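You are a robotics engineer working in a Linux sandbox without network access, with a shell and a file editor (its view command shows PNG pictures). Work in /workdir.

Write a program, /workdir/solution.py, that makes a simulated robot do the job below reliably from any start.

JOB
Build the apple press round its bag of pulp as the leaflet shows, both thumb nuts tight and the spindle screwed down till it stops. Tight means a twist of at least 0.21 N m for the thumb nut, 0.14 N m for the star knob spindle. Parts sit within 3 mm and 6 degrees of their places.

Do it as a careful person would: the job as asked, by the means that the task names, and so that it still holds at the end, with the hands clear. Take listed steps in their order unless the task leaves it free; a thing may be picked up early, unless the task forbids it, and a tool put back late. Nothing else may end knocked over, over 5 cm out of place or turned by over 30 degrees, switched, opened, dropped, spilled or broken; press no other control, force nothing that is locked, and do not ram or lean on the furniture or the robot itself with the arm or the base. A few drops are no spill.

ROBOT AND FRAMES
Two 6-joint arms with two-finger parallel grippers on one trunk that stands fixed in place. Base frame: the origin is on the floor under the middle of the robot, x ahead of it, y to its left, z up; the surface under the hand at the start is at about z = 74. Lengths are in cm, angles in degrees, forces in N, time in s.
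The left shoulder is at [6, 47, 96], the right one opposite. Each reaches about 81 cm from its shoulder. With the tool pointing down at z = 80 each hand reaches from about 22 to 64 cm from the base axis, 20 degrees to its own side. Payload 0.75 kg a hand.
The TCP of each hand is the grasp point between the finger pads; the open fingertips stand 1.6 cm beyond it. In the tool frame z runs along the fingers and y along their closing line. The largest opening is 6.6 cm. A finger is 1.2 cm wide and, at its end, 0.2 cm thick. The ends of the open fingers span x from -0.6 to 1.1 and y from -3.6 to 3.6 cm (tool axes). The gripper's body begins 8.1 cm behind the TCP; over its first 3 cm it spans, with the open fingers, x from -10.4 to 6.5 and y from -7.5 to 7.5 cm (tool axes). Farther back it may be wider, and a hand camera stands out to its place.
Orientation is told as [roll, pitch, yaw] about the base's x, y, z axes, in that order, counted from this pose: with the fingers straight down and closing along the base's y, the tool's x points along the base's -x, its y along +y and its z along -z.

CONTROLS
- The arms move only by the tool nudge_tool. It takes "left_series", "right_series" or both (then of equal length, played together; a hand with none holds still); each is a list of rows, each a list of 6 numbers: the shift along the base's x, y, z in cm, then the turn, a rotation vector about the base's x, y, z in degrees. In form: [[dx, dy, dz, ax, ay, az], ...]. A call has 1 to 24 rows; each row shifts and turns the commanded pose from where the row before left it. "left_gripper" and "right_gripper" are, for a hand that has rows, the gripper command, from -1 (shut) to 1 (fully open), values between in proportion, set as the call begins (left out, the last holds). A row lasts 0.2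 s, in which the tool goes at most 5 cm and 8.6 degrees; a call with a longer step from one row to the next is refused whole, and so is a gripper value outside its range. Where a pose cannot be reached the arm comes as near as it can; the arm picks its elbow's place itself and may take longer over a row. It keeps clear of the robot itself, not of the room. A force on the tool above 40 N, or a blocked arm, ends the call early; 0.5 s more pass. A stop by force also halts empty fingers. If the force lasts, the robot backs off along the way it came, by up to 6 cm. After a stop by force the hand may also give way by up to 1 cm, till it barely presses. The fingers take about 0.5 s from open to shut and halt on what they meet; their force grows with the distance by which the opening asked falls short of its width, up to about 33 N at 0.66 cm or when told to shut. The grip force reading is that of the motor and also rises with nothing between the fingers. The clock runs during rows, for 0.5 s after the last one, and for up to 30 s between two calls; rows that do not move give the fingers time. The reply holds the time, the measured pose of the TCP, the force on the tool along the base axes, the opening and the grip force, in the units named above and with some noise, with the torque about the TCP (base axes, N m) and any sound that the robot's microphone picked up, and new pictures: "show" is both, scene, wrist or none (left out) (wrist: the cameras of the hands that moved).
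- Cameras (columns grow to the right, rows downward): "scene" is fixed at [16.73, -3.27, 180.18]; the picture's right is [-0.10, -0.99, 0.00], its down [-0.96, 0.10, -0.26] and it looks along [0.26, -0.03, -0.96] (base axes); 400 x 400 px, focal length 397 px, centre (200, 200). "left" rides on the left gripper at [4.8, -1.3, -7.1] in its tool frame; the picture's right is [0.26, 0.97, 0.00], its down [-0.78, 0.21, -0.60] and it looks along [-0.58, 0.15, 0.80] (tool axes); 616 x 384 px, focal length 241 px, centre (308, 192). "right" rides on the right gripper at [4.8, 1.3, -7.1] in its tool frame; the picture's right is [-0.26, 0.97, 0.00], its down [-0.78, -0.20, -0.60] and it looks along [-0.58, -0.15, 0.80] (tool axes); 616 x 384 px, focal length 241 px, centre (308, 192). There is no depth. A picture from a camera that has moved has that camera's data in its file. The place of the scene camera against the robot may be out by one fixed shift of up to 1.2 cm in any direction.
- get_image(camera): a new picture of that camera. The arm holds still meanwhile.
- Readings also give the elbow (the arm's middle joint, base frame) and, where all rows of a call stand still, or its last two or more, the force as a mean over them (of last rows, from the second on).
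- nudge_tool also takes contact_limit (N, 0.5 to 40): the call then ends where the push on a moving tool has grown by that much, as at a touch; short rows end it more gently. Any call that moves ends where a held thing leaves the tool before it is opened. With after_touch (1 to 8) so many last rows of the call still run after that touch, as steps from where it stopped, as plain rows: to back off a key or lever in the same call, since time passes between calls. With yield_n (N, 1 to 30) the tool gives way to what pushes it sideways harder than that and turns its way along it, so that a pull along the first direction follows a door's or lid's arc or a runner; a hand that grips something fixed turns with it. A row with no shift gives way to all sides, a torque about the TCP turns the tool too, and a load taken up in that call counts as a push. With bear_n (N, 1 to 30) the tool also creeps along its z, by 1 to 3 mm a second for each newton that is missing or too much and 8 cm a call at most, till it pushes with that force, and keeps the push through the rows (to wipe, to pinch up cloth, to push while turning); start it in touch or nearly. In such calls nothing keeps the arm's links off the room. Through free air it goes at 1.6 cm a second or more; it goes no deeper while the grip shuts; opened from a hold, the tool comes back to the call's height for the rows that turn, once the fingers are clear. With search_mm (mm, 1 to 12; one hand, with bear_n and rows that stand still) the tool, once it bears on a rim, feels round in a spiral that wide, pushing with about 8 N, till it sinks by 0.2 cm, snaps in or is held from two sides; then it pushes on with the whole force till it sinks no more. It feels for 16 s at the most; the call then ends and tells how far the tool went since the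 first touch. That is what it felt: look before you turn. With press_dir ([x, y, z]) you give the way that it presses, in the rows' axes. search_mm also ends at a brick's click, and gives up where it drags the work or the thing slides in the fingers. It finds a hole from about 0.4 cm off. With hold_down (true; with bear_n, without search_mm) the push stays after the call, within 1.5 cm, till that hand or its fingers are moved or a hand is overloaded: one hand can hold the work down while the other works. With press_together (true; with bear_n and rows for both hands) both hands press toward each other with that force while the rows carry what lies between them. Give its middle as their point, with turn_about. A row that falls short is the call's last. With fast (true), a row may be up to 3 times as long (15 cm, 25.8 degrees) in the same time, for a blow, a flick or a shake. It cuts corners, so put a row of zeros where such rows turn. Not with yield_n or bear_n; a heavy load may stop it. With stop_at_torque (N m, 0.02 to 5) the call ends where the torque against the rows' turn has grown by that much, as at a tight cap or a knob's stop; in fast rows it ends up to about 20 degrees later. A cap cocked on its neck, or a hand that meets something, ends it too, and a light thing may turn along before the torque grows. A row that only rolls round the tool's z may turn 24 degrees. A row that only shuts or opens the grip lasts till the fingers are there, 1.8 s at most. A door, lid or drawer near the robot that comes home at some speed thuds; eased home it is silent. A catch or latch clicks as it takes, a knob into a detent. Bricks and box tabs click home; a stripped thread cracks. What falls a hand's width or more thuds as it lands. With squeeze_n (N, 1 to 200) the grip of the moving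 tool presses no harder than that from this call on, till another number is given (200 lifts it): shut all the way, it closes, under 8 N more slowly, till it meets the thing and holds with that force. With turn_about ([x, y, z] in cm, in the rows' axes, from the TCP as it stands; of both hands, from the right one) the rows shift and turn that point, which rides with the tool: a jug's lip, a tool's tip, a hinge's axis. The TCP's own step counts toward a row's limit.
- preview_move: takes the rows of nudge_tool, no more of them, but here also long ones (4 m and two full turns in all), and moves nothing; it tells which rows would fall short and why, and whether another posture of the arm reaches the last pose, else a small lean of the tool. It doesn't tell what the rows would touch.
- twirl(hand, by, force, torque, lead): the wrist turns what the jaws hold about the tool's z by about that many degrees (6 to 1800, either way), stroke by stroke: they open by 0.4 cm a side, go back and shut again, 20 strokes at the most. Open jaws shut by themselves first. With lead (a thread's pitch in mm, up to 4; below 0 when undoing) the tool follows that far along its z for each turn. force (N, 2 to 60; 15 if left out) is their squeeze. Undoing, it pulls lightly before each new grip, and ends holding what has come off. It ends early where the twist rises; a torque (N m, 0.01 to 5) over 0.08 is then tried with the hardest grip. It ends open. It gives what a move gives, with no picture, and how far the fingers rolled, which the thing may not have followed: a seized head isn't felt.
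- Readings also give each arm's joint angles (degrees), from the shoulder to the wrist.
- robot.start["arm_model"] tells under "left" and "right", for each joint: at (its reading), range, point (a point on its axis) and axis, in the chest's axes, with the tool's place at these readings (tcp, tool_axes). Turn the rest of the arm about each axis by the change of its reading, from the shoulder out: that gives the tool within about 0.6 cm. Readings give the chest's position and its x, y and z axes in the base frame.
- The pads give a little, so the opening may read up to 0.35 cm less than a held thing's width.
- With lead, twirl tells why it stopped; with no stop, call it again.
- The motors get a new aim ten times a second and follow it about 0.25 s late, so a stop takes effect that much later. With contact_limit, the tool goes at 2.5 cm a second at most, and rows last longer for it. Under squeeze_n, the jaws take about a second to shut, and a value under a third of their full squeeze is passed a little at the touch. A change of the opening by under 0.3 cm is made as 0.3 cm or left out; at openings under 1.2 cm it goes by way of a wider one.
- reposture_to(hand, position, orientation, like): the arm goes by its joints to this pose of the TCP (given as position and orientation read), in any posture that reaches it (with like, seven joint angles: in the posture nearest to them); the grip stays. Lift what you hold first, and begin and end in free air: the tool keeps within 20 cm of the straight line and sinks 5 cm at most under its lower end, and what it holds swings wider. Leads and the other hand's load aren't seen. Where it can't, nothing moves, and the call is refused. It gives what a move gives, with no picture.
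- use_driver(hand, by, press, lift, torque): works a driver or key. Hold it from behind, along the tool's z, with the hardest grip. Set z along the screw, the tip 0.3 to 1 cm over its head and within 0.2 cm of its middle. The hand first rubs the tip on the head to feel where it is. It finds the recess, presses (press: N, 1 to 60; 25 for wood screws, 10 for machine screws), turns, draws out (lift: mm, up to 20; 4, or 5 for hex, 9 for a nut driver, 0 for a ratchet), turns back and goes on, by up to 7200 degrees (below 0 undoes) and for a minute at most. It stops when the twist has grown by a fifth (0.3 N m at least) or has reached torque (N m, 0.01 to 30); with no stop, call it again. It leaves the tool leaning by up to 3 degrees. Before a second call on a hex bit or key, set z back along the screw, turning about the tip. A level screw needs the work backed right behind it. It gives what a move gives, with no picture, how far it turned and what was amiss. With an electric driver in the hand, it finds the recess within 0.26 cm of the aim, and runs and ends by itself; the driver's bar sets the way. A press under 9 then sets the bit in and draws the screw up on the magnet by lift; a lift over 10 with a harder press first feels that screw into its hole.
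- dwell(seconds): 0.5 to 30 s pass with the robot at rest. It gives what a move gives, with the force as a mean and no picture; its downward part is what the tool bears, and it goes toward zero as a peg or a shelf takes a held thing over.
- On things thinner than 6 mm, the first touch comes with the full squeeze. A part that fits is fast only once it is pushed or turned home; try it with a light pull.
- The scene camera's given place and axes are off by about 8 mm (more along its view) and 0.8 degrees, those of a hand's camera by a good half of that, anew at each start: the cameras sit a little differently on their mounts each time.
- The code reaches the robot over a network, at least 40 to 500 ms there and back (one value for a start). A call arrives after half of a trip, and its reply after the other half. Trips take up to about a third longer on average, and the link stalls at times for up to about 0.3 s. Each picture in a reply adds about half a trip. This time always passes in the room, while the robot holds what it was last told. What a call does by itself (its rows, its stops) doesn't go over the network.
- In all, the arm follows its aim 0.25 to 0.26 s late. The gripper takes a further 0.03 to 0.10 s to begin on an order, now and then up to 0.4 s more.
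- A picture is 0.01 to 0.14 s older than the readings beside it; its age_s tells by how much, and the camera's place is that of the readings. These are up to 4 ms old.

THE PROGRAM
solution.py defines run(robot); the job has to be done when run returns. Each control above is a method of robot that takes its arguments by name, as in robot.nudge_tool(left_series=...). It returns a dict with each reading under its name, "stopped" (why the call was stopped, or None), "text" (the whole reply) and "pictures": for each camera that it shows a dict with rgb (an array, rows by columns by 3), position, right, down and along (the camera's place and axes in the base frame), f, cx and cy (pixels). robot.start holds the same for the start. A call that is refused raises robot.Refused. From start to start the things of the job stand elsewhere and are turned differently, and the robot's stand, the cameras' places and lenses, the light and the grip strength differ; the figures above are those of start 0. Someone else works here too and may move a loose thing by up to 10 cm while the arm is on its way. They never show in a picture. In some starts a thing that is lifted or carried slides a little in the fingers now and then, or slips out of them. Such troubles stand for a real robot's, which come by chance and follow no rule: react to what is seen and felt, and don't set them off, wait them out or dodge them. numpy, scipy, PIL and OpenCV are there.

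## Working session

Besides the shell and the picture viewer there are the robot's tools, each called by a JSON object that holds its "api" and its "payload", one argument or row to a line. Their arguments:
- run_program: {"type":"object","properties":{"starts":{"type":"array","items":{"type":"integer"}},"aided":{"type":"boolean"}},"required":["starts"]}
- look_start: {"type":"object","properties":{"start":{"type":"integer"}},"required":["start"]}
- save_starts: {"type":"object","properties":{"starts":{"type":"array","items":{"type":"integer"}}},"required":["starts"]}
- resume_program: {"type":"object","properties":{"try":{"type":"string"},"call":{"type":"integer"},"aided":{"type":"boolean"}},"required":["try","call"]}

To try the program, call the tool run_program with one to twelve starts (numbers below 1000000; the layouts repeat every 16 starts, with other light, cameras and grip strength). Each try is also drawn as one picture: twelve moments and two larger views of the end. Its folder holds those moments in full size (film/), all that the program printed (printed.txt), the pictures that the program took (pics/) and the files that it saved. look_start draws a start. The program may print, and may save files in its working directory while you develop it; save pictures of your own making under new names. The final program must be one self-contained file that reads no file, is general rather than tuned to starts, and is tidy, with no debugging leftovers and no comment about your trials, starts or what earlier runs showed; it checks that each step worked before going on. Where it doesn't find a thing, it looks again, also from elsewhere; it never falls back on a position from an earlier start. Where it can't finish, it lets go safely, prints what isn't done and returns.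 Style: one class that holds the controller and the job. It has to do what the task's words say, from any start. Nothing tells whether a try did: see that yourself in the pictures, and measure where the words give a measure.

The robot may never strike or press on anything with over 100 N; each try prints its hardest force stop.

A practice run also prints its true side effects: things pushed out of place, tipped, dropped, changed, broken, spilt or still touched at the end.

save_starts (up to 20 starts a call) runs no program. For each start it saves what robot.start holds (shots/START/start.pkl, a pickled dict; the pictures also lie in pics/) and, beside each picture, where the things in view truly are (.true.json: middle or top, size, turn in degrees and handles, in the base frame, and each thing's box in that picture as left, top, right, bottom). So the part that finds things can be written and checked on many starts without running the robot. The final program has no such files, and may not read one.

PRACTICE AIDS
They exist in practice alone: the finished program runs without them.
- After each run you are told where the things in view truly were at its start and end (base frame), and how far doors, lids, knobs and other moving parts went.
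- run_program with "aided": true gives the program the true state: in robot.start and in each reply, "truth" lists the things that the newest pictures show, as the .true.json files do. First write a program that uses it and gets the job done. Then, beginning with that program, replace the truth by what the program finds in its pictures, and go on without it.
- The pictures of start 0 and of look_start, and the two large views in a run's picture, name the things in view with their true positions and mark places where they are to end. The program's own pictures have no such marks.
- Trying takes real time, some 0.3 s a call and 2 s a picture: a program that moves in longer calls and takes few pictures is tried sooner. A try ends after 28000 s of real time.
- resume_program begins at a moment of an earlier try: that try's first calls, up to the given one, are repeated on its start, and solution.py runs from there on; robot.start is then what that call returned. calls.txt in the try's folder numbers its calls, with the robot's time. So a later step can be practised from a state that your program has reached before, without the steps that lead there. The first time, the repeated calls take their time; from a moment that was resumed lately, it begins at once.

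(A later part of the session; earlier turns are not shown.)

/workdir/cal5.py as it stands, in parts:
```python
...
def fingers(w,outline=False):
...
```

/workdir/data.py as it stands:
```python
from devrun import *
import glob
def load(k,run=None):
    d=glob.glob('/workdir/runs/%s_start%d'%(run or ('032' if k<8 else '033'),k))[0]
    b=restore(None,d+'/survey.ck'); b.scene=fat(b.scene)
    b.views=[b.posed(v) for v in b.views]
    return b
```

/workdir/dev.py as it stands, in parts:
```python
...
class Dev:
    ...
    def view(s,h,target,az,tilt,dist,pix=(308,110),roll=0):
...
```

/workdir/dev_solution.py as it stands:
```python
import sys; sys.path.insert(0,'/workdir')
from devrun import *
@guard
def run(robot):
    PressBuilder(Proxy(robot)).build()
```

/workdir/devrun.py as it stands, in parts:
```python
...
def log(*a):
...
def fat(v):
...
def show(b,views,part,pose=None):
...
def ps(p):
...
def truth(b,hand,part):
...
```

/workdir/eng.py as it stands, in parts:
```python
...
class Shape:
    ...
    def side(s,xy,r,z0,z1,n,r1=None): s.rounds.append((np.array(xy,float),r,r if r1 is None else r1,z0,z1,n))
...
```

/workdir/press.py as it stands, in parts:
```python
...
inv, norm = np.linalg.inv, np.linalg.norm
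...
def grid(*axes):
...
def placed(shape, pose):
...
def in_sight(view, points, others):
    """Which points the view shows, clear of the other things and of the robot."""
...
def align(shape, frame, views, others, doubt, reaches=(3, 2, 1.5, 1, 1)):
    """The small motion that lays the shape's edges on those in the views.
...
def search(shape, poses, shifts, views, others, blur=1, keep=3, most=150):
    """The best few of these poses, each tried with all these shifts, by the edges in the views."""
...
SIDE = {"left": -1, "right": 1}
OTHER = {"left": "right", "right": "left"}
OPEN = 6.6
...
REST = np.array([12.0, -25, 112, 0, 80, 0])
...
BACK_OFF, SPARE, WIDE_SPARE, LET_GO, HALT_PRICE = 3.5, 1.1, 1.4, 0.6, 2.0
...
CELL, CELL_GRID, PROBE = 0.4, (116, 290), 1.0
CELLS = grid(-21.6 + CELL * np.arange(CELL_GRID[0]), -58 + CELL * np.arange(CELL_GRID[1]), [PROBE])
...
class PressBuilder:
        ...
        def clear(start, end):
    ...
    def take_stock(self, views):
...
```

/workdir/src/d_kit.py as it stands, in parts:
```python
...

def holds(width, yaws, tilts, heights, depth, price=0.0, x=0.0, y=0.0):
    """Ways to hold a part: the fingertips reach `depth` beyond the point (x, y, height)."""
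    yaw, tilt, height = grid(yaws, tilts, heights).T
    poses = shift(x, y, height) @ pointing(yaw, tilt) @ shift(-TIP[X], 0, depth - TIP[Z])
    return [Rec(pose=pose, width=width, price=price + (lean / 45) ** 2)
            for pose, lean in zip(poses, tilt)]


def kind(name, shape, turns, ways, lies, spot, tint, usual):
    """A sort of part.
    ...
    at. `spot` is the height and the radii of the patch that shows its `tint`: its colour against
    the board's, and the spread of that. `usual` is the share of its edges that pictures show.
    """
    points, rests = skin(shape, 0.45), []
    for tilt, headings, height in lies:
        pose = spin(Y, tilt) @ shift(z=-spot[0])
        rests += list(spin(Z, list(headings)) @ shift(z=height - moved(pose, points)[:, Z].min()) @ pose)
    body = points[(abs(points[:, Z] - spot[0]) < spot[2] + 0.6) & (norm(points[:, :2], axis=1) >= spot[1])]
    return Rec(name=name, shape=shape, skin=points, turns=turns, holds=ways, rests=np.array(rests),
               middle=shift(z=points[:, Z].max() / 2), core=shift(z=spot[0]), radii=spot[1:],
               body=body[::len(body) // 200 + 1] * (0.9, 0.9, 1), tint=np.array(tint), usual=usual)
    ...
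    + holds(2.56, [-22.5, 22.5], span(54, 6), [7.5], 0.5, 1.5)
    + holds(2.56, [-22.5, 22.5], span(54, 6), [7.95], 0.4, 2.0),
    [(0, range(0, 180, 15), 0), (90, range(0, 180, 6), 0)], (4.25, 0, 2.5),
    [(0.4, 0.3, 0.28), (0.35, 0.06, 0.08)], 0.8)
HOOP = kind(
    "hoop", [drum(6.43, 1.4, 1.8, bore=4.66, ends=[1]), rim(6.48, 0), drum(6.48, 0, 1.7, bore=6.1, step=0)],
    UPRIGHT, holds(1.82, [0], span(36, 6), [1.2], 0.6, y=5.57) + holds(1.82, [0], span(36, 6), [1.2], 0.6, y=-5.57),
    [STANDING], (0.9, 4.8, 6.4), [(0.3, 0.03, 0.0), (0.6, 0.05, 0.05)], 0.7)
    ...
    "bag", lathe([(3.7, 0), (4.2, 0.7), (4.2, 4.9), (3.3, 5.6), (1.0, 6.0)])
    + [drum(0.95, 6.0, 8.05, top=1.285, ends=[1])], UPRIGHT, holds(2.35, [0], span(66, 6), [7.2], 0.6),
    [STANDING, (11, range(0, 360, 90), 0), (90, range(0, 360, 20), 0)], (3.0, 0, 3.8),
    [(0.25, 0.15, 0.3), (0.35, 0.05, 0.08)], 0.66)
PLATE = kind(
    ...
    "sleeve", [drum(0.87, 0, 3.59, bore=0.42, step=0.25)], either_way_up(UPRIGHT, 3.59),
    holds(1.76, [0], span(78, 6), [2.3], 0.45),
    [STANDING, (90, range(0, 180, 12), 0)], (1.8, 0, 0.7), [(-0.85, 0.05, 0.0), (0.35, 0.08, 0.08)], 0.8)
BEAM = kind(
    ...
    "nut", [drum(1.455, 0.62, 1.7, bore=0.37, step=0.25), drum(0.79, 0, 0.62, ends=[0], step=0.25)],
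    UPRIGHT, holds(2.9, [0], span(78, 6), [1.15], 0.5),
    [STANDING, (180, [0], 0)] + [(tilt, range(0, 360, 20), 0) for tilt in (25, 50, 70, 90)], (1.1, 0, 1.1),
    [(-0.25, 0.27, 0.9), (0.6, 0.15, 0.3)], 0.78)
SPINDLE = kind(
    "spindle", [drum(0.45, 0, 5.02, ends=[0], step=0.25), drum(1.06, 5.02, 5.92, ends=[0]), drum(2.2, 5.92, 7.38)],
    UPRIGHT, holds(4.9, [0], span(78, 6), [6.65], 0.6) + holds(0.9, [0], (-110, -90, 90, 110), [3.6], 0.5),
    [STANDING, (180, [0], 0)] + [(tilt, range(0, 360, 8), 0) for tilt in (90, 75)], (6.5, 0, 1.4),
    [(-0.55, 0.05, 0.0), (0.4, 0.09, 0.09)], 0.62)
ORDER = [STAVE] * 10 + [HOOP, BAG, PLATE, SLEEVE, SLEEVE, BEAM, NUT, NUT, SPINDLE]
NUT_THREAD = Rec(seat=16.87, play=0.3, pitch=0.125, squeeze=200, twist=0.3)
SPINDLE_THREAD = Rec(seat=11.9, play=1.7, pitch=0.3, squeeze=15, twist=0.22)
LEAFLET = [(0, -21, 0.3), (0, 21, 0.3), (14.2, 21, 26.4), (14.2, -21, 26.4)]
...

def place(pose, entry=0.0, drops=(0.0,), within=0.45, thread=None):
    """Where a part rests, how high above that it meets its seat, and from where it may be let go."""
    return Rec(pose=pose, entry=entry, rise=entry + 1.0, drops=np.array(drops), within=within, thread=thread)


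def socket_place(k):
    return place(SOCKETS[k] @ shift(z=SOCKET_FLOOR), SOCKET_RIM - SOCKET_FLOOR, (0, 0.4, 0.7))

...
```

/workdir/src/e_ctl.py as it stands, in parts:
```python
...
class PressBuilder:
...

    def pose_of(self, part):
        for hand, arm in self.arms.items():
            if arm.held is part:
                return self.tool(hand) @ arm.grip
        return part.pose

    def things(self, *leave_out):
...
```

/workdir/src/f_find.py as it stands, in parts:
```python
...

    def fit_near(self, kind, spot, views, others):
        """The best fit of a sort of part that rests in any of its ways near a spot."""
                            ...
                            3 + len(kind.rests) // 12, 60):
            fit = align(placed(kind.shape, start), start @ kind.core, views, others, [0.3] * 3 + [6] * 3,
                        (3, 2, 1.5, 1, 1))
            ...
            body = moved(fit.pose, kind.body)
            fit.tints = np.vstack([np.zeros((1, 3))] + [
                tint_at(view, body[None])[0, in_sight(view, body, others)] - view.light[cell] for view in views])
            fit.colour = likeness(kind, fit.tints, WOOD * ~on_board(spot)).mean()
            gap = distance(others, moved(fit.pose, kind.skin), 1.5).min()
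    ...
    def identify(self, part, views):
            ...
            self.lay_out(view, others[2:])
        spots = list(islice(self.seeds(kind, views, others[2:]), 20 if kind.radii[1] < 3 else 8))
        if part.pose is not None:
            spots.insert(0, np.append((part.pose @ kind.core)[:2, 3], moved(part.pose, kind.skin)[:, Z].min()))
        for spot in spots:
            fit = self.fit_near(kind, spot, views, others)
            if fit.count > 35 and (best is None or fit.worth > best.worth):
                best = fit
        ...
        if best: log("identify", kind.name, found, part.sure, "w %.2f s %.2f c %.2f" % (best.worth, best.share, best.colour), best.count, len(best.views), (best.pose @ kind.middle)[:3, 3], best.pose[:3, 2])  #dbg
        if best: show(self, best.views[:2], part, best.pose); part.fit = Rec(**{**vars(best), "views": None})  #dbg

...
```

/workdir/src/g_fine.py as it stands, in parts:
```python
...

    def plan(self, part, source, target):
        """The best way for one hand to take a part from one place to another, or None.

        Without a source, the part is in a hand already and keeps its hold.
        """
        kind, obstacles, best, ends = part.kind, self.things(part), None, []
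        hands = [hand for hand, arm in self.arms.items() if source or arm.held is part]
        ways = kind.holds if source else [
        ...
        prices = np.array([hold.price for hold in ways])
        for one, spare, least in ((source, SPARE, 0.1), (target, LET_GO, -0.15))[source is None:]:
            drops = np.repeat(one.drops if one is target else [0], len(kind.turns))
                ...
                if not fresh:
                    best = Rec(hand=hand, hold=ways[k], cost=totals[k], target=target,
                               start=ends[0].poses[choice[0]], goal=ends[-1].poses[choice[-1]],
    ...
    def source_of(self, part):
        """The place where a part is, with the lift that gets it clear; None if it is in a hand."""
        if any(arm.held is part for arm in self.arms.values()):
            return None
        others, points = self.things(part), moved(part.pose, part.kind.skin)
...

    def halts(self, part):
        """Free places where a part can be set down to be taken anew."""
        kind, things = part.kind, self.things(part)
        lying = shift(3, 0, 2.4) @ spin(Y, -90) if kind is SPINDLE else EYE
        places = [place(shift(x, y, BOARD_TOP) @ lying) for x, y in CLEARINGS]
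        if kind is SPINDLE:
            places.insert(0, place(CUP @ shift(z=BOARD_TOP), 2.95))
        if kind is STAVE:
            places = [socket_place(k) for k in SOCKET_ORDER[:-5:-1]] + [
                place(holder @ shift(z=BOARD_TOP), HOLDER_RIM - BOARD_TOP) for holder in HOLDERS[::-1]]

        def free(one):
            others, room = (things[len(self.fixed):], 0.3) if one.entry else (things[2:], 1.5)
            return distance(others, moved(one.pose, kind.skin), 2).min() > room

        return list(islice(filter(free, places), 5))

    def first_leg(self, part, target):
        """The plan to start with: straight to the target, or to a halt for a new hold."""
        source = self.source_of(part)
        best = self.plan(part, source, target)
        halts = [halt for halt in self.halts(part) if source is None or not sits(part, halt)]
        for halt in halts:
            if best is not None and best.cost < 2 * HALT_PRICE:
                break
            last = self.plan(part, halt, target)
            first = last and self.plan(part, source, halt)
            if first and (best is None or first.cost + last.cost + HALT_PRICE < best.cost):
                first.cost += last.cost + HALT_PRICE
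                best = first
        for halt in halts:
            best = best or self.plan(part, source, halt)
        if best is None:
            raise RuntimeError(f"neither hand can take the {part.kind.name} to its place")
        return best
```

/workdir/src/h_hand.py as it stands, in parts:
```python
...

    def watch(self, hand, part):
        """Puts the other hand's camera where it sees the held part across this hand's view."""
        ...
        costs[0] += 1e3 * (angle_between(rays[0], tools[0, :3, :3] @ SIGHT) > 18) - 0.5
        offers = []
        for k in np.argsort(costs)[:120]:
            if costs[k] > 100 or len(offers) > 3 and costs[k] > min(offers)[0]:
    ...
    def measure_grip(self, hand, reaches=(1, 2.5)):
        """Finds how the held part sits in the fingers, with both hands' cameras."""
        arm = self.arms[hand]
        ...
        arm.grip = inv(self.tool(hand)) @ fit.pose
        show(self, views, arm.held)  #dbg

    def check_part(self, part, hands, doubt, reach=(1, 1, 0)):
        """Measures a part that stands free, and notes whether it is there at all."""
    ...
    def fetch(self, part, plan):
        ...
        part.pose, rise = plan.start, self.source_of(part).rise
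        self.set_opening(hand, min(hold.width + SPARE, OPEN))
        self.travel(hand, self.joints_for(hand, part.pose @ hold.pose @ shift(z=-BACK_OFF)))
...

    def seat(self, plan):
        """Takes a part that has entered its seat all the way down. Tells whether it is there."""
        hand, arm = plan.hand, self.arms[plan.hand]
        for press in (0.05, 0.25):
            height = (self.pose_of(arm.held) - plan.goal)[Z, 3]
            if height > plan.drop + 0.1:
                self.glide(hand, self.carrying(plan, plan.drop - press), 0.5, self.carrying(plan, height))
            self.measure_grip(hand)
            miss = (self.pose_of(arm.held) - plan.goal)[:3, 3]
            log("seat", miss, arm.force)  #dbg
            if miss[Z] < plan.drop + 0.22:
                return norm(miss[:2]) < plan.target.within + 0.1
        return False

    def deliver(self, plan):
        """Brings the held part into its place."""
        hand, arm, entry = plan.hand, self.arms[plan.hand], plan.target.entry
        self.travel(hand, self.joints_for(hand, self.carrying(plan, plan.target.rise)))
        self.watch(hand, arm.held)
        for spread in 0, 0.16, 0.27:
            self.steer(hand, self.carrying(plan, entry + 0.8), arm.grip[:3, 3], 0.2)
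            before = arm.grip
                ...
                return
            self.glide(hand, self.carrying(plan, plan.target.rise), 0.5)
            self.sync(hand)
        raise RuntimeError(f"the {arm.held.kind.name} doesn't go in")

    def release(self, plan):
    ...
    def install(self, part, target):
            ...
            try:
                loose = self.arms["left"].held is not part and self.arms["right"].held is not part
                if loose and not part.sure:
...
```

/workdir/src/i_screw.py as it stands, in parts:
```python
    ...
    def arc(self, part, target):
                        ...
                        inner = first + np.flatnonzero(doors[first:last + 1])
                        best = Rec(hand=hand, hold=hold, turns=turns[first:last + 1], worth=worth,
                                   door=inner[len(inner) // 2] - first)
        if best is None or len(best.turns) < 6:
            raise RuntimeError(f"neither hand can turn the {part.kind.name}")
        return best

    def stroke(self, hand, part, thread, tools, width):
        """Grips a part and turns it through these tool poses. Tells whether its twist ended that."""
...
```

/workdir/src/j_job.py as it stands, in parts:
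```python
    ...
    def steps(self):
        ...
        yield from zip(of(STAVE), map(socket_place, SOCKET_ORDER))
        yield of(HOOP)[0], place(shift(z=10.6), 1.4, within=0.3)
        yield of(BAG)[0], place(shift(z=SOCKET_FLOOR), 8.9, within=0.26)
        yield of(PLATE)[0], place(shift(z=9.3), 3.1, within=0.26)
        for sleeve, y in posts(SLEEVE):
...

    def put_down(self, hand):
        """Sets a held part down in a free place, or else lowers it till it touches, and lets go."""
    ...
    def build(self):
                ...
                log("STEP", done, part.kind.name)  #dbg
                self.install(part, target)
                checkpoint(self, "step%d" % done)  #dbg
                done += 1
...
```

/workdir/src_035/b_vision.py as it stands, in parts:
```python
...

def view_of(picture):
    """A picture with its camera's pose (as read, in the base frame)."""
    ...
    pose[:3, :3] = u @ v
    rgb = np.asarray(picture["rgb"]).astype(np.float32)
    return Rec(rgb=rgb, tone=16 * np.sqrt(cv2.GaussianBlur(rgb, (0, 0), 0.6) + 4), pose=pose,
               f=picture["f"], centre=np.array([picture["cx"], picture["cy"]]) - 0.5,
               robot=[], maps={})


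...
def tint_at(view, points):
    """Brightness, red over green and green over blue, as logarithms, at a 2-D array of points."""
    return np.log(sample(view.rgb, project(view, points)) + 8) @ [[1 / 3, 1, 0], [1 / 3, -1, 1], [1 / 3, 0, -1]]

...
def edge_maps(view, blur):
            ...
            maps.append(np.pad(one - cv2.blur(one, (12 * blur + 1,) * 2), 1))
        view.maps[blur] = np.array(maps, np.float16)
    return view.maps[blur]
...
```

```bash
cd /workdir; cp dev_solution.py solution.py; python - <<'E'
def sub(f,a,b):
    s=open(f).read(); assert s.count(a)==1,(f,a,s.count(a)); open(f,'w').write(s.replace(a,b))
sub('src/i_screw.py','''                        best = Rec(hand=hand, hold=hold, turns=turns[first:last + 1], worth=worth,
                                   door=inner[len(inner) // 2] - first)
        if best is None or len(best.turns) < 6:
''','''                        best = Rec(hand=hand, width=hold.width, first=turns[first] @ hold.pose, worth=worth,
                                   length=6 * (last - first), door=6 * (inner[len(inner) // 2] - first))
        if best is None or best.length < 30:
''')
s=open('src/i_screw.py').read()
a=s.index('    def stroke(')
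s=s[:a]+'''    def on_arc(self, arc, part, angles):
        """Tool poses at these angles along the arc, at the part's present height."""
        return shift(*arc.axis, part.pose[Z, 3]) @ spin(Z, -np.asarray(angles)) @ arc.first

    def swing(self, arc, part, start, end, step=6.0, **options):
        """Turns the tool along the arc, from one angle to another."""
        angles = np.linspace(start, end, int(abs(end - start) / step + 0.99) + 2 * (start == end) + 1)
        return self.follow(arc.hand, self.joints_for(arc.hand, self.on_arc(arc, part, angles)), **options)

    def stroke(self, arc, part, thread, start, gentle):
        """Grips a part and turns it on. Returns the angle reached and whether the twist ended that."""
        hand, arm, stiff = arc.hand, self.arms[arc.hand], False
        end, step, twist = (start + 36, 1.5, thread.twist) if gentle else (arc.length, 6.0, 0.15)
        self.sync(hand)
        miss = self.steer(hand, self.on_arc(arc, part, start), within=0.12)
        self.set_opening(hand, 0, squeeze_n=thread.squeeze)
        gripped = arm.width > 0.75 * arc.width
        w0 = arm.width  #dbg
        if gripped:
            stiff = self.swing(arc, part, start, min(end, arc.length), step, stop_at_torque=twist)
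        turned = -six_of(self.tool(hand) @ inv(self.on_arc(arc, part, start)))[5]
        log("stroke", "%.0f+%.0f" % (start, turned), "w %.2f %.2f" % (w0, arm.width), (self.tool(hand) - self.on_arc(arc, part, start + turned))[:3, 3], gentle, stiff)  #dbg
        self.set_opening(hand, min(arc.width + WIDE_SPARE, OPEN), squeeze_n=200)
        if not gripped:
            raise RuntimeError(f"the fingers have missed the {part.kind.name}")
        sunk = min(thread.pitch * turned / 360, max(part.pose[Z, 3] - thread.seat, 0))
        part.pose = shift(z=-sunk) @ part.pose
        return start + turned, stiff

    def screw(self, part, target):
        """Screws a part down that stands on its thread, stroke by stroke, till it is tight.

        Once it gets stiff, the strokes are slow and begin on its flats, so that the grip itself
        adds no twist. It is tight when two of those in a row end at the full twist.
        """
        thread, arc, stops = target.thread, self.arc(part, target), 0
        hand, angle, arc.axis = arc.hand, arc.door, target.pose[:2, 3]
        log("ARC", hand, arc.length, arc.door, angle_between(arc.first[:3, 2], -EYE[2, :3]))  #dbg
        self.travel(OTHER[hand], REST)
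        self.set_opening(hand, min(arc.width + WIDE_SPARE, OPEN))
        door = self.on_arc(arc, part, arc.door)
        self.travel(hand, self.joints_for(hand, door @ shift(z=-BACK_OFF)))
        self.steer(hand, door @ shift(z=-2.5), within=0.12)
        self.glide(hand, door)
        for count in range(120):
            if count % 3 == 0:
                self.check_part(part, [hand], (0.03, 0.03, 0.2, 0.5, 0.5, 0.1), (0, 0, 0.6))
                log("Z", count, part.pose[:3, 3], part.sure)  #dbg
                if not sits(part, target):
                    raise RuntimeError(f"the {part.kind.name} isn't on its thread")
            start = (angle - 3) % thread.flats if stops else 0
            start *= start < arc.length - 15
            self.swing(arc, part, angle, start)
            angle, stiff = self.stroke(arc, part, thread, start, stops > 0)
            stops = stops + 1 if stiff else 0
            if stops > 2:
                break
        self.sync(hand)
        self.swing(arc, part, angle, arc.door)
        self.glide(hand, self.on_arc(arc, part, arc.door) @ shift(z=-BACK_OFF))
        if stops <= 2:
            raise LookupError(f"the {part.kind.name} doesn't get tight")
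        self.watch(hand, part)
        self.check_part(part, [OTHER[hand], hand], (0.1, 0.1, 0.2, 0.5, 0.5, 0.1), (0, 0, 1.5))
        log("TIGHT", part.pose[:3, 3], part.sure)  #dbg
        truth(self, OTHER[hand], part)  #dbg
        if not part.sure or part.pose[Z, 3] > thread.seat + 0.4:
            raise RuntimeError(f"the {part.kind.name} isn't seen to be down")
'''
open('src/i_screw.py','w').write(s)
sub('src/d_kit.py','Rec(seat=16.87, play=0.3, pitch=0.125, squeeze=200, twist=0.3)','Rec(seat=16.87, pitch=0.125, flats=45, squeeze=200, twist=0.3)')
sub('src/d_kit.py','Rec(seat=11.9, play=1.7, pitch=0.3, squeeze=15, twist=0.22)','Rec(seat=13.2, pitch=0.4, flats=60, squeeze=15, twist=0.22)')
# memory
sub('src/a_geom.py' if 'def view_of' in open('src/a_geom.py').read() else 'src/b_vision.py','''    rgb = np.asarray(picture["rgb"]).astype(np.float32)
    return Rec(rgb=rgb, tone=16 * np.sqrt(cv2.GaussianBlur(rgb, (0, 0), 0.6) + 4), pose=pose,
               f=picture["f"], centre=np.array([picture["cx"], picture["cy"]]) - 0.5,
               robot=[], maps={})
''','''    rgb = np.array(picture["rgb"], np.uint8)
    tone = 16 * np.sqrt(cv2.GaussianBlur(rgb.astype(np.float32), (0, 0), 0.6) + 4)
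    return Rec(rgb=rgb, tone=tone, pose=pose, f=picture["f"], robot=[], maps={},
               centre=np.array([picture["cx"], picture["cy"]]) - 0.5)
''')
sub('src/b_vision.py','np.log(sample(view.rgb, project(view, points)) + 8)','np.log(sample(view.rgb, project(view, points)) + 8.0)')
sub('src/b_vision.py','view.maps[blur] = np.array(maps, np.float16)','view.maps = {blur: np.round(127 * np.array(maps)).astype(np.int8)}')
# halts
s=open('src/g_fine.py').read()
a=s.index('    def halts(')
s=s[:a]+'''    def halts(self, part):
        """Free places where a part can be set down, standing or lying, to be taken anew."""
        kind, things = part.kind, self.things(part)
        clearings = [shift(x, y, BOARD_TOP) for x, y in CLEARINGS]
        standing = [place(pose) for pose in clearings]
        lying = [place(pose @ side) for pose in clearings for side in kind.sides]
        if kind is SPINDLE:
            standing = [place(CUP @ shift(z=BOARD_TOP), 2.95)]
        if kind is STAVE:
            standing = [socket_place(k) for k in SOCKET_ORDER[:-5:-1]] + [
                place(holder @ shift(z=BOARD_TOP), HOLDER_RIM - BOARD_TOP) for holder in HOLDERS[::-1]]

        def free(one):
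            others, room = (things[len(self.fixed):], 0.3) if one.entry else (things[2:], 1.5)
            return distance(others, moved(one.pose, kind.skin), 2).min() > room and (
                self.holder_of(part) or not sits(part, one))

        return list(islice(filter(free, standing), 5)) + list(islice(filter(free, lying), 16))

    def first_leg(self, part, target):
        """The plan to start with: straight to the target, or to a halt for a new hold."""
        source, halts, ends = self.source_of(part), self.halts(part), []
        best = self.plan(part, source, target)
        for count, halt in enumerate(halts):
            if best is not None and (best.cost < 2 * HALT_PRICE or count > 4):
                break
            last = self.plan(part, halt, target)
            first = last and self.plan(part, source, halt)
            ends += [halt] if last else []
            if first and (best is None or first.cost + last.cost + HALT_PRICE < best.cost):
                first.cost += last.cost + HALT_PRICE
                best = first
        if best is not None:
            return best
        firsts = sorted(filter(None, (self.plan(part, source, halt) for halt in halts)),
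                        key=lambda plan: plan.cost)
        for first in firsts:
            if any(self.plan(part, first.target, end) for end in ends[:4]):
                return first
        if not firsts:
            raise RuntimeError(f"neither hand can take the {part.kind.name} to its place")
        return firsts[0]
'''
s=s.replace('''        if any(arm.held is part for arm in self.arms.values()):
            return None''','''        if self.holder_of(part):
            return None''').replace('hands = [hand for hand, arm in self.arms.items() if source or arm.held is part]','hands = list(SIDE) if source else [self.holder_of(part)]')
open('src/g_fine.py','w').write(s)
sub('src/e_ctl.py','''    def pose_of(self, part):
        for hand, arm in self.arms.items():
            if arm.held is part:
                return self.tool(hand) @ arm.grip
        return part.pose
''','''    def holder_of(self, part):
        return next((hand for hand, arm in self.arms.items() if arm.held is part), None)

    def pose_of(self, part):
        hand = self.holder_of(part)
        return self.tool(hand) @ self.arms[hand].grip if hand else part.pose
''')
sub('src/h_hand.py','loose = self.arms["left"].held is not part and self.arms["right"].held is not part','loose = not self.holder_of(part)')
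sub('src/d_kit.py','def kind(name, shape, turns, ways, lies, spot, tint, usual):','def kind(name, shape, turns, ways, lies, spot, tint, usual, sides=()):')
sub('src/d_kit.py','''`usual` is the share of its edges that pictures show.
''','''`usual` is the share of its edges that pictures show.
    `sides` are the headings at which it may be laid on its side.
''')
sub('src/d_kit.py','''    points, rests = skin(shape, 0.45), []
    for tilt, headings, height in lies:
        pose = spin(Y, tilt) @ shift(z=-spot[0])
        rests += list(spin(Z, list(headings)) @ shift(z=height - moved(pose, points)[:, Z].min()) @ pose)
''','''    points = skin(shape, 0.45)

    def resting(tilt, headings, height):
        pose = spin(Y, tilt) @ shift(z=-spot[0])
        return spin(Z, list(headings)) @ shift(z=height - moved(pose, points)[:, Z].min()) @ pose

''')
sub('src/d_kit.py','rests=np.array(rests),\n','\n               rests=np.vstack([resting(*lie) for lie in lies]), sides=resting(90, sides, 0),\n')
sub('src/d_kit.py','''[7.95], 0.4, 2.0),''','''[7.95], 0.4, 2.0)
    + holds(2.37, [0], (-110, -100, -90, 90, 100, 110), [6.0], 0.3, 2.0)
    + holds(0.98, [90], (-110, -90, -75, 75, 90, 110), [6.5], 0.6, 2.0),''')
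sub('src/d_kit.py','(0.35, 0.06, 0.08)], 0.8)','(0.35, 0.06, 0.08)], 0.8, (0, 90))')
sub('src/d_kit.py','holds(1.76, [0], span(78, 6), [2.3], 0.45),','holds(1.76, [0], span(108, 6), [2.3], 0.45),')
sub('src/d_kit.py','(0.35, 0.08, 0.08)], 0.8)','(0.35, 0.08, 0.08)], 0.8, (0, 90))')
sub('src/d_kit.py','holds(2.9, [0], span(78, 6), [1.15], 0.5),','holds(2.9, [0], span(180, 6), [1.15], 0.5),')
sub('src/d_kit.py','(0.6, 0.15, 0.3)], 0.78)','(0.6, 0.15, 0.3)], 0.78, (0, 90, 180, 270))')
sub('src/d_kit.py','holds(4.9, [0], span(78, 6), [6.65], 0.6) + holds(0.9, [0], (-110, -90, 90, 110), [3.6], 0.5),','holds(4.9, [0], span(108, 6), [6.65], 0.6)\n    + holds(0.9, [0], (-150, -135, -120, -105, -90, 90, 105, 120, 135, 150), [3.6], 0.5),')
sub('src/d_kit.py','(0.4, 0.09, 0.09)], 0.62)','(0.4, 0.09, 0.09)], 0.62, (0, 90, 180, 270))')
sub('src/d_kit.py','holds(2.35, [0], span(66, 6), [7.2], 0.6),','holds(2.35, [0], span(96, 6), [7.2], 0.6),')
sub('src/d_kit.py','(0.35, 0.05, 0.08)], 0.66)','(0.35, 0.05, 0.08)], 0.66, (0, 90, 180, 270))')
sub('src/d_kit.py','poses, lean in' if False else 'price=price + (lean / 45) ** 2)','price=price + min(abs(lean) / 45, 2) ** 2)')
E
./build.sh; export OMP_NUM_THREADS=1 OPENBLAS_NUM_THREADS=1; cat > t27.py <<'E'
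# random resting poses: can the planner chain get the part home?
from t23 import *
import collections
rng=np.random.default_rng(int(sys.argv[1])); N=int(sys.argv[2])
for n in map(int,sys.argv[3:]):
    res=collections.Counter(); bad=[]; t=time.time(); tm=0
    for trial in range(N):
        k=rng.choice([16,17,18,25,30]); b,part,target=state('036',k,n); K=part.kind; src=(part.pose@K.middle)[:2,3]; ob=b.things(part)[2:]
        for _ in range(200):
            groups=np.round(K.rests[:,2,2],1); g=rng.choice(np.unique(groups)); r=K.rests[rng.choice(np.flatnonzero(groups==g))]
            xy=src+rng.normal(0,6,2); P=shift(*xy,BOARD_TOP*on_board(xy))@spin(Z,rng.uniform(0,360))@r
            if xy[0]>-20 and distance(ob,moved(P,K.skin),1).min()>0.05 and abs(on_board(moved(P,K.skin)).mean()-.5)>.3: break
        part.pose=P; legs=0
        try:
            while not sits(part,target) and legs<6:
                t1=time.time(); p=b.first_leg(part,target); tm=max(tm,time.time()-t1); part.pose=p.goal; legs+=1
        except RuntimeError: legs=-1
        res[legs]+=1
        if legs in(-1,6): bad.append('%d:(%.0f,%.0f)t%.0f'%(legs,*xy,np.degrees(np.arccos(g))))
    print(K.name,n,dict(sorted(res.items())),'max %.0fs'%tm,' '.join(bad[:9]),flush=True)
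E
(timeout 560 python t27.py 1 16 13 16 18 11 > o1.txt 2>&1 &) ; timeout 560 python t27.py 2 14 1 7 > o2.txt 2>&1; sleep 5; cat o1.txt o2.txt
```

```text
sleeve 13 {-1: 3, 1: 13} max 3s -1:(17,36)t90 -1:(-20,24)t90 -1:(-19,22)t90
nut 16 {-1: 1, 1: 15} max 0s -1:(-1,56)t180
spindle 18 {1: 10, 2: 6} max 6s 
stave 1 {-1: 1, 1: 1, 2: 11, 6: 1} max 9s -1:(6,24)t90 6:(12,43)t90
stave 7 {-1: 3, 1: 10, 2: 1} max 10s -1:(-5,27)t90 -1:(5,21)t90 -1:(-3,16)t90
```

```bash
cd /workdir; cat o1.txt | tail -2; cat > dist.py <<'E'
import sys,glob,re,numpy as np,collections
G=collections.defaultdict(list); P=collections.defaultdict(list); F=collections.defaultdict(list); O=collections.defaultdict(list)
num=lambda l:[float(x) for x in re.findall(r'-?\d+\.?\d*(?:e-?\d+)?',l)]
for f in sum([glob.glob('runs/%s_start*/log.txt'%r) for r in sys.argv[1:]],[]):
    last=''
    for l in open(f):
        w=l.split()
        if not w or l[0]==' ': continue
        if w[0]=='MOVE': k=w[1]
        if w[0]=='grip': G[k].append(num(l)[6])
        if w[0]=='part' and last=='seat':
            v=num(l); P[k].append(v[6]); O[k].append(np.linalg.norm(np.array(v[:3])+(np.cross(np.radians(v[3:6]),[0,0,4.25]) if k=='stave' else 0)))
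        if w[0]=='part' and last=='MOVE': F[k].append(num(l)[6])
        last=w[0]
q=lambda a,p:' '.join('%.2f'%x for x in np.percentile(a,p))
for k in G: print('%-8s n%3d grip %s | placed %s | fetch %s | off %s'%(k,len(G[k]),q(G[k],[0,5,50]),q(P[k],[0,5,50]),q(F[k],[0,10,50]),q(O[k],[50,90,98,100])))
E
python dist.py 035 036
```

```text
spindle 18 {1: 10, 2: 6} max 6s 
bag 11 {1: 14, 2: 2} max 4s 
stave    n468 grip 0.56 0.70 0.79 | placed 0.64 0.73 0.80 | fetch 0.59 0.72 0.80 | off 0.06 0.09 0.13 0.15
hoop     n 29 grip 0.45 0.49 0.75 | placed 0.36 0.57 0.77 | fetch 0.60 0.69 0.72 | off 0.10 0.17 0.23 0.25
bag      n 37 grip 0.49 0.51 0.56 | placed 0.61 0.62 0.64 | fetch 0.53 0.55 0.64 | off 0.18 0.33 0.35 0.36
plate    n 26 grip 0.66 0.69 0.73 | placed 0.72 0.72 0.76 | fetch 0.73 0.75 0.78 | off 0.15 0.19 0.20 0.21
sleeve   n 52 grip 0.66 0.69 0.75 | placed 0.67 0.69 0.80 | fetch 0.03 0.70 0.78 | off 0.05 0.10 0.11 0.11
beam     n 27 grip 0.65 0.65 0.76 | placed 0.76 0.76 0.77 | fetch 0.77 0.78 0.81 | off 0.07 0.11 0.11 0.12
nut      n 43 grip 0.65 0.66 0.74 | placed 0.65 0.70 0.77 | fetch 0.00 0.69 0.74 | off 0.04 0.09 0.20 0.22
spindle  n 26 grip 0.49 0.49 0.59 | placed 0.57 0.57 0.59 | fetch 0.45 0.49 0.54 | off 0.23 0.37 0.43 0.45
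```

```bash
cd /workdir; python - <<'E'
def sub(f,a,b):
    s=open(f).read(); assert s.count(a)==1,(f,a,s.count(a)); open(f,'w').write(s.replace(a,b))
# seat
s=open('src/h_hand.py').read()
a=s.index('    def seat('); b=s.index('    def deliver(')
s=s[:a]+'''    def seat(self, plan):
        """Takes a part that has entered its seat all the way down. Tells whether it is there."""
        hand, arm = plan.hand, self.arms[plan.hand]

        def lower(goal):
            height = (self.pose_of(arm.held) - plan.goal)[Z, 3]
            if height > max(goal, plan.drop) + 0.1:
                self.glide(hand, self.carrying(plan, goal), 0.5, self.carrying(plan, height))
            return self.measure_grip(hand)

        if plan.target.loose and lower(0.45):
            self.steer(hand, self.carrying(plan, 0.4), arm.grip[:3, 3], 0.05)
        for press in 0.05, 0.25:
            seen = lower(plan.drop - press)
            miss = (self.pose_of(arm.held) - plan.goal)[:3, 3]
            log("seat", miss, arm.force)  #dbg
            if miss[Z] < plan.drop + 0.22:
                return seen and norm(miss[:2]) < max(plan.target.within, 0.4)
        return False

'''+s[b:]
open('src/h_hand.py','w').write(s)
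sub('src/h_hand.py','''        show(self, views, arm.held)  #dbg
''','''        show(self, views, arm.held)  #dbg
        return fit.share > 0.72 * arm.held.kind.usual
''')
sub('src/h_hand.py','''"""Finds how the held part sits in the fingers, with both hands' cameras."""''','''"""Finds how the held part sits in the fingers. Tells whether the cameras made it out."""''')
sub('src/h_hand.py','''            self.glide(hand, self.carrying(plan, plan.target.rise), 0.5)
            self.sync(hand)
''','''            self.glide(hand, self.carrying(plan, plan.target.rise), 0.5)
            self.sync(hand)
            self.watch(hand, arm.held, anew=True)
''')
sub('src/h_hand.py','def watch(self, hand, part):','def watch(self, hand, part, anew=False):')
sub('src/h_hand.py','''        offers = []
        for k in np.argsort(costs)[:120]:''','''        costs += 3 * anew * (angle_between(rays, rays[0]) < 25)
        offers = []
        for k in np.argsort(costs)[:120]:''')
sub('src/d_kit.py','''def place(pose, entry=0.0, drops=(0.0,), within=0.45, thread=None):
    """Where a part rests, how high above that it meets its seat, and from where it may be let go."""
    return Rec(pose=pose, entry=entry, rise=entry + 1.0, drops=np.array(drops), within=within, thread=thread)
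''','''def place(pose, entry=0.0, drops=(0.0,), within=0.45, loose=False, thread=None):
    """Where a part rests, how high above that it meets its seat, and from where it may be let go.

    A `loose` seat doesn't centre the part.
    """
    return Rec(pose=pose, entry=entry, rise=entry + 1.0, drops=np.array(drops), within=within,
               loose=loose, thread=thread)
''')
sub('src/d_kit.py','(0, 0.4, 0.7))','(0, 0.4, 0.7), 0.22)')
sub('src/j_job.py','1.4, within=0.3)','1.4, within=0.3, loose=True)')
sub('src/j_job.py','8.9, within=0.26)','8.9, within=0.26, loose=True)')
sub('src/j_job.py','3.1, within=0.26)','3.1, within=0.26, loose=True)')
# review
sub('src/j_job.py','''    def put_down(''','''    def straighten_staves(self):
        """Looks the basket over from several sides and sets any stave anew that stands crooked."""
        staves = list(islice(self.steps(), len(SOCKETS)))
        tops = np.array([(target.pose @ shift(z=8.7))[:3, 3] for _, target in staves])
        for _ in range(3):
            need, views = np.ones(len(tops)), []
            for _ in range(4):
                views.append(self.next_view(None, tops, need, views))
            for part, target in staves:
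                fit = self.match(part, views, target.pose, (0.1, 0.1, 0.1, 2, 3, 2),
                                 spin(Y, span(10, 1)), np.zeros((1, 3)))
                part.sure = fit.share > 0.72 * STAVE.usual
                part.pose = fit.pose if part.sure else part.pose
                log("review", "%.2f" % fit.share, fit.count, ((fit.pose - target.pose) @ STAVE.middle)[:3, 3])  #dbg
            crooked = [step for step in staves if not (step[0].sure and sits(*step))]
            if not crooked:
                return
            for step in crooked:
                self.install(*step)

    def put_down(''')
sub('src/j_job.py','''                self.install(part, target)
                checkpoint''','''                if part.kind is HOOP:
                    self.straighten_staves()
                self.install(part, target)
                checkpoint''')
# relocation
s=open('src/f_find.py').read()
a=s.index('    def fit_near('); b=s.index('            fit = align(placed(kind.shape, start), start @ kind.core')
s=s[:a]+'''    def guesses(self, part, views, others):
        """Sets of poses and shifts to try: askew where the part was, and at rest on likely spots."""
        kind = part.kind
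        reach = 1.2 + 0.2 * kind.radii[1]
        spots = list(islice(self.seeds(kind, views, others[2:]), 20 if kind.radii[1] < 3 else 8))
        if part.pose is not None:
            core = shift(*(part.pose @ kind.core)[:3, 3])
            tilts = grid(span(24, 6), span(24, 6))
            yield (core @ spin(X, tilts[:, 0]) @ spin(Y, tilts[:, 1]) @ inv(core) @ part.pose,
                   grid(span(1.2, 0.2), span(1.2, 0.2), np.arange(-0.4, 2, 0.2)))
            spots.insert(0, core[:3, 3])
        for spot in spots:
            levels = np.unique(on_board(spot + grid(*[(-2, 0, 2)] * 2, [0])) * BOARD_TOP)
            yield shift(*spot[:2]) @ kind.rests, grid(*[span(reach, reach / 9)] * 2, levels)

    def best_fit(self, kind, poses, shifts, views, others):
        """The best fit of a sort of part that starts from any of these poses and shifts."""
        core = (poses @ kind.core)[:, :3, 3].mean(0) * (1, 1, 0)
        core[Z] = moved(poses[len(poses) // 2], kind.skin)[:, Z].min() + shifts[:, Z].mean() + PROBE
        points = core + grid(*[(-1, 1)] * 2, (0, 1, 2))
        worth = [in_sight(view, points, others).mean() / norm(view.pose[:3, 3] - core) for view in views]
        views = [views[k] for k in np.argsort(worth)[:-6:-1] if worth[k] > 0]
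        fits, cell = [], norm(CELLS - core, axis=1).argmin()
        for start in search(kind.shape, poses, shifts, views, others, 1, 3 + len(poses) // 12, 60):
'''+s[b:]
s=s.replace('WOOD * ~on_board(spot)).mean()','WOOD * ~on_board(core)).mean()').replace('fit.tints','tints')
a=s.index('        spots = list(islice(self.seeds(kind, views, others[2:]), 20 if kind.radii[1] < 3 else 8))\n        if part.pose is not None:\n            spots.insert(0, np.append'); b=s.index('            if fit.count > 35')
s=s[:a]+'''        for poses, shifts in self.guesses(part, views, others):
            fit = self.best_fit(kind, poses, shifts, views, others)
'''+s[b:]
s=s.replace('; part.fit = Rec(**{**vars(best), "views": None})','')
open('src/f_find.py','w').write(s)
# desperate planning
sub('src/g_fine.py','def plan(self, part, source, target):','def plan(self, part, source, target, cramped=False):')
sub('src/g_fine.py','''Without a source, the part is in a hand already and keeps its hold.
''','''Without a source, the part is in a hand already and keeps its hold. In a `cramped` place
        the fingers open less and may brush what stands beside the part.
''')
sub('src/g_fine.py','''        for one, spare, least in ((source, SPARE, 0.1), (target, LET_GO, -0.15))[source is None:]:''','''        taking = (source, LET_GO, -0.2) if cramped else (source, SPARE, 0.1)
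        for one, spare, least in (taking, (target, LET_GO, -0.15))[source is None:]:''')
sub('src/g_fine.py','cost=totals[k], target=target,','cost=totals[k], target=target, spare=taking[1],')
sub('src/g_fine.py','def first_leg(self, part, target):','def first_leg(self, part, target, cramped=False):')
s=open('src/g_fine.py').read()
s=s.replace('self.plan(part, source, target)','self.plan(part, source, target, cramped)').replace('self.plan(part, source, halt)','self.plan(part, source, halt, cramped)')
s=s.replace('''        if not firsts:
            raise''','''        if not firsts and not cramped:
            return self.first_leg(part, target, True)
        if not firsts:
            raise''')
open('src/g_fine.py','w').write(s)
s=open('src/h_hand.py').read(); s=s.replace('min(hold.width + SPARE, OPEN)','min(hold.width + plan.spare, OPEN)'); open('src/h_hand.py','w').write(s)
sub('src/d_kit.py','holds(1.76, [0], span(108, 6), [2.3], 0.45),','''holds(1.76, [0], span(108, 6), [2.3], 0.45)
    + holds(3.59, [0], span(24, 12), [0], 0.45, 2.0, frame=shift(z=1.8) @ spin(X, 90) @ spin(Z, 0)),''' .replace(' @ spin(Z, 0)',''))
sub('src/d_kit.py','price=0.0, x=0.0, y=0.0):','price=0.0, frame=EYE):')
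sub('src/d_kit.py','the point (x, y, height)."""','a point this high in `frame`."""')
sub('src/d_kit.py','poses = shift(x, y, height) @','poses = frame @ shift(z=height) @')
s=open('src/d_kit.py').read(); s=s.replace('y=5.57)','frame=shift(y=5.57))').replace('y=-5.57)','frame=shift(y=-5.57))')
s=s.replace('+ holds(2.37, [0], (-110, -100, -90, 90, 100, 110), [6.0], 0.3, 2.0)','+ holds(2.37, [0], (-110, -90, -70, -50, 50, 70, 90, 110), [4.25, 6.0], 0.3, 2.0)')
open('src/d_kit.py','w').write(s)
E
./build.sh; export OMP_NUM_THREADS=1 OPENBLAS_NUM_THREADS=1; cat t13.py; (timeout 560 python t27.py 1 16 13 16 > o1.txt 2>&1 &) ; timeout 560 python t27.py 2 14 7 > o2.txt 2>&1; sleep 5; cat o1.txt o2.txt
```

```text
from data import *
press.log=lambda *a: print(*a) if a[0] in('identify',) or '-v' in sys.argv else None
press.show=lambda *a: None
for k in [int(a) for a in sys.argv[1:] if a[0]!='-']:
    b=load(k); t=time.time(); b.take_stock(b.views); print(k,round(time.time()-t,1),[p.sure for p in b.parts[:10]].count(True))
    for p in b.parts[10:12]: print('   ',p.kind.name,np.median(p.fit.tints,0),np.diff(np.percentile(p.fit.tints,[16,84],axis=0),axis=0)[0]/2)
    pickle.dump(([(p.kind.name,p.pose) for p in b.parts],b.fixed[-1]),open('v/found%d.pkl'%k,'wb'))
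stave 7 {1: 10, 2: 3, 6: 1} max 12s 6:(4,31)t90
```

```bash
cd /workdir; export OMP_NUM_THREADS=1 OPENBLAS_NUM_THREADS=1; sleep 45; cat o1.txt; cat > t13.py <<'E'
from data import *
L=[]
press.log=lambda *a: L.append(a) if a[0] in('identify',) else None
press.show=lambda *a: None
for k in [int(a) for a in sys.argv[1:] if a[0]!='-']:
    L.clear(); b=load(k); t=time.time(); b.take_stock(b.views); old=pickle.load(open('v/found%d.pkl'%k,'rb'))[0]
    d=[min(norm(((p.pose-o[1])@p.kind.middle)[:3,3]) for o in old if o[0]==p.kind.name and o[1] is not None) if p.pose is not None else 99 for p in b.parts[10:]]
    print(k,round(time.time()-t),' '.join('%s%s%s'%(p.kind.name[:3],'' if p.sure else '?','' if e<.3 else '(%.1f)'%e) for p,e in zip(b.parts[10:],d)),flush=True)
E
cat > t28.py <<'E'
from t23 import *
press.log=lambda *a: print(*a); press.show=lambda *a: None
b,part,target=state('036',31,10); part.pose=target.pose
V=[fat(v) for n in (78,79) for v in pickle.load(open('runs/036_start31/s/%03d.pkl'%n,'rb'))['views']]
t=time.time(); b.identify(part,V); print(time.time()-t, ps(b.first_leg(part,target)))
V=[fat(v) for n in (72,74) for v in pickle.load(open('runs/036_start31/s/%03d.pkl'%n,'rb'))['views']]
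part.pose=pickle.load(open('runs/036_start31/s/074.pkl','rb'))['pose']
for p,t in list(b.steps())[:10]:
    fit=b.match(p,V,t.pose,(.1,.1,.1,2,3,2),spin(Y,span(10,1)),np.zeros((1,3))); print('%.2f'%fit.share,fit.count,((fit.pose-t.pose)@STAVE.middle)[:3,3],end='|')
E
(timeout 500 python t13.py 0 2 4 6 8 10 12 14 > o1.txt 2>&1 &); python t28.py; echo;  timeout 450 python t13.py 1 5 9 11 15; sleep 60; cat o1.txt
```

```text
sleeve 13 {1: 16} max 50s 
nut 16 {-1: 1, 1: 15} max 0s -1:(-1,56)t180
identify hoop True True w 0.97 s 0.74 c 0.46 200 3 [ 0.05 -0.04 12.11] [-0.11 -0.04  0.99]
1.3317089080810547 right w1.82 h2.17 t6 cost 1.0 drop 0.00 [ 0.1 -0.  11.2]->[ 0.   0.  10.6]
0.66 131 [ 0.15 -0.01 -0.03]|0.82 192 [ 0.41  0.1  -0.03]|0.74 180 [-0.05  0.01 -0.08]|0.84 166 [-0.04  0.02 -0.02]|0.79 206 [-0.07 -0.04 -0.04]|0.80 77 [ 0.07 -0.02 -0.03]|0.74 161 [ 0.04  0.01 -0.01]|0.79 60 [ 0.01 -0.09 -0.03]|0.81 129 [ 0.02  0.04 -0.09]|0.78 99 [ 0.04 -0.04 -0.02]|
1 12 bea pla bea pla?(99.0) bag hoo spi sle sle nut nut
5 14 bea(0.4) pla bea pla?(99.0) bag hoo spi sle sle nut nut
9 16 bea pla bea pla?(99.0) bag hoo spi sle sle? nut nut
11 14 bea(0.3) pla bea pla?(99.0) bag hoo spi sle sle nut nut
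15 12 bea(0.3) pla bea pla?(99.0) bag hoo spi sle sle nut nut(0.4)
0 30 bea pla bea pla?(99.0) bag hoo spi? sle sle nut nut
2 27 bea pla bea?(99.0) pla?(99.0) bag hoo spi sle sle nut nut
4 15 bea pla bea pla?(99.0) bag hoo spi sle sle?(39.7) nut nut
6 12 bea(0.4) pla bea pla?(99.0) bag hoo spi sle sle nut nut
8 11 bea pla bea pla?(99.0) bag hoo spi sle sle nut nut
10 12 bea(0.4) pla bea pla?(99.0) bag hoo spi sle sle nut nut
12 16 bea pla bea?(99.0) pla?(99.0) bag hoo spi sle sle nut nut
```

```bash
cd /workdir; cat solution.py; (for i in $(seq 1 200); do free -m | awk '/Mem/{print $3}'; sleep 10; done > mem.txt 2>&1 &) 
```

```text
import sys; sys.path.insert(0,'/workdir')
from devrun import *
@guard
def run(robot):
    PressBuilder(Proxy(robot)).build()
```

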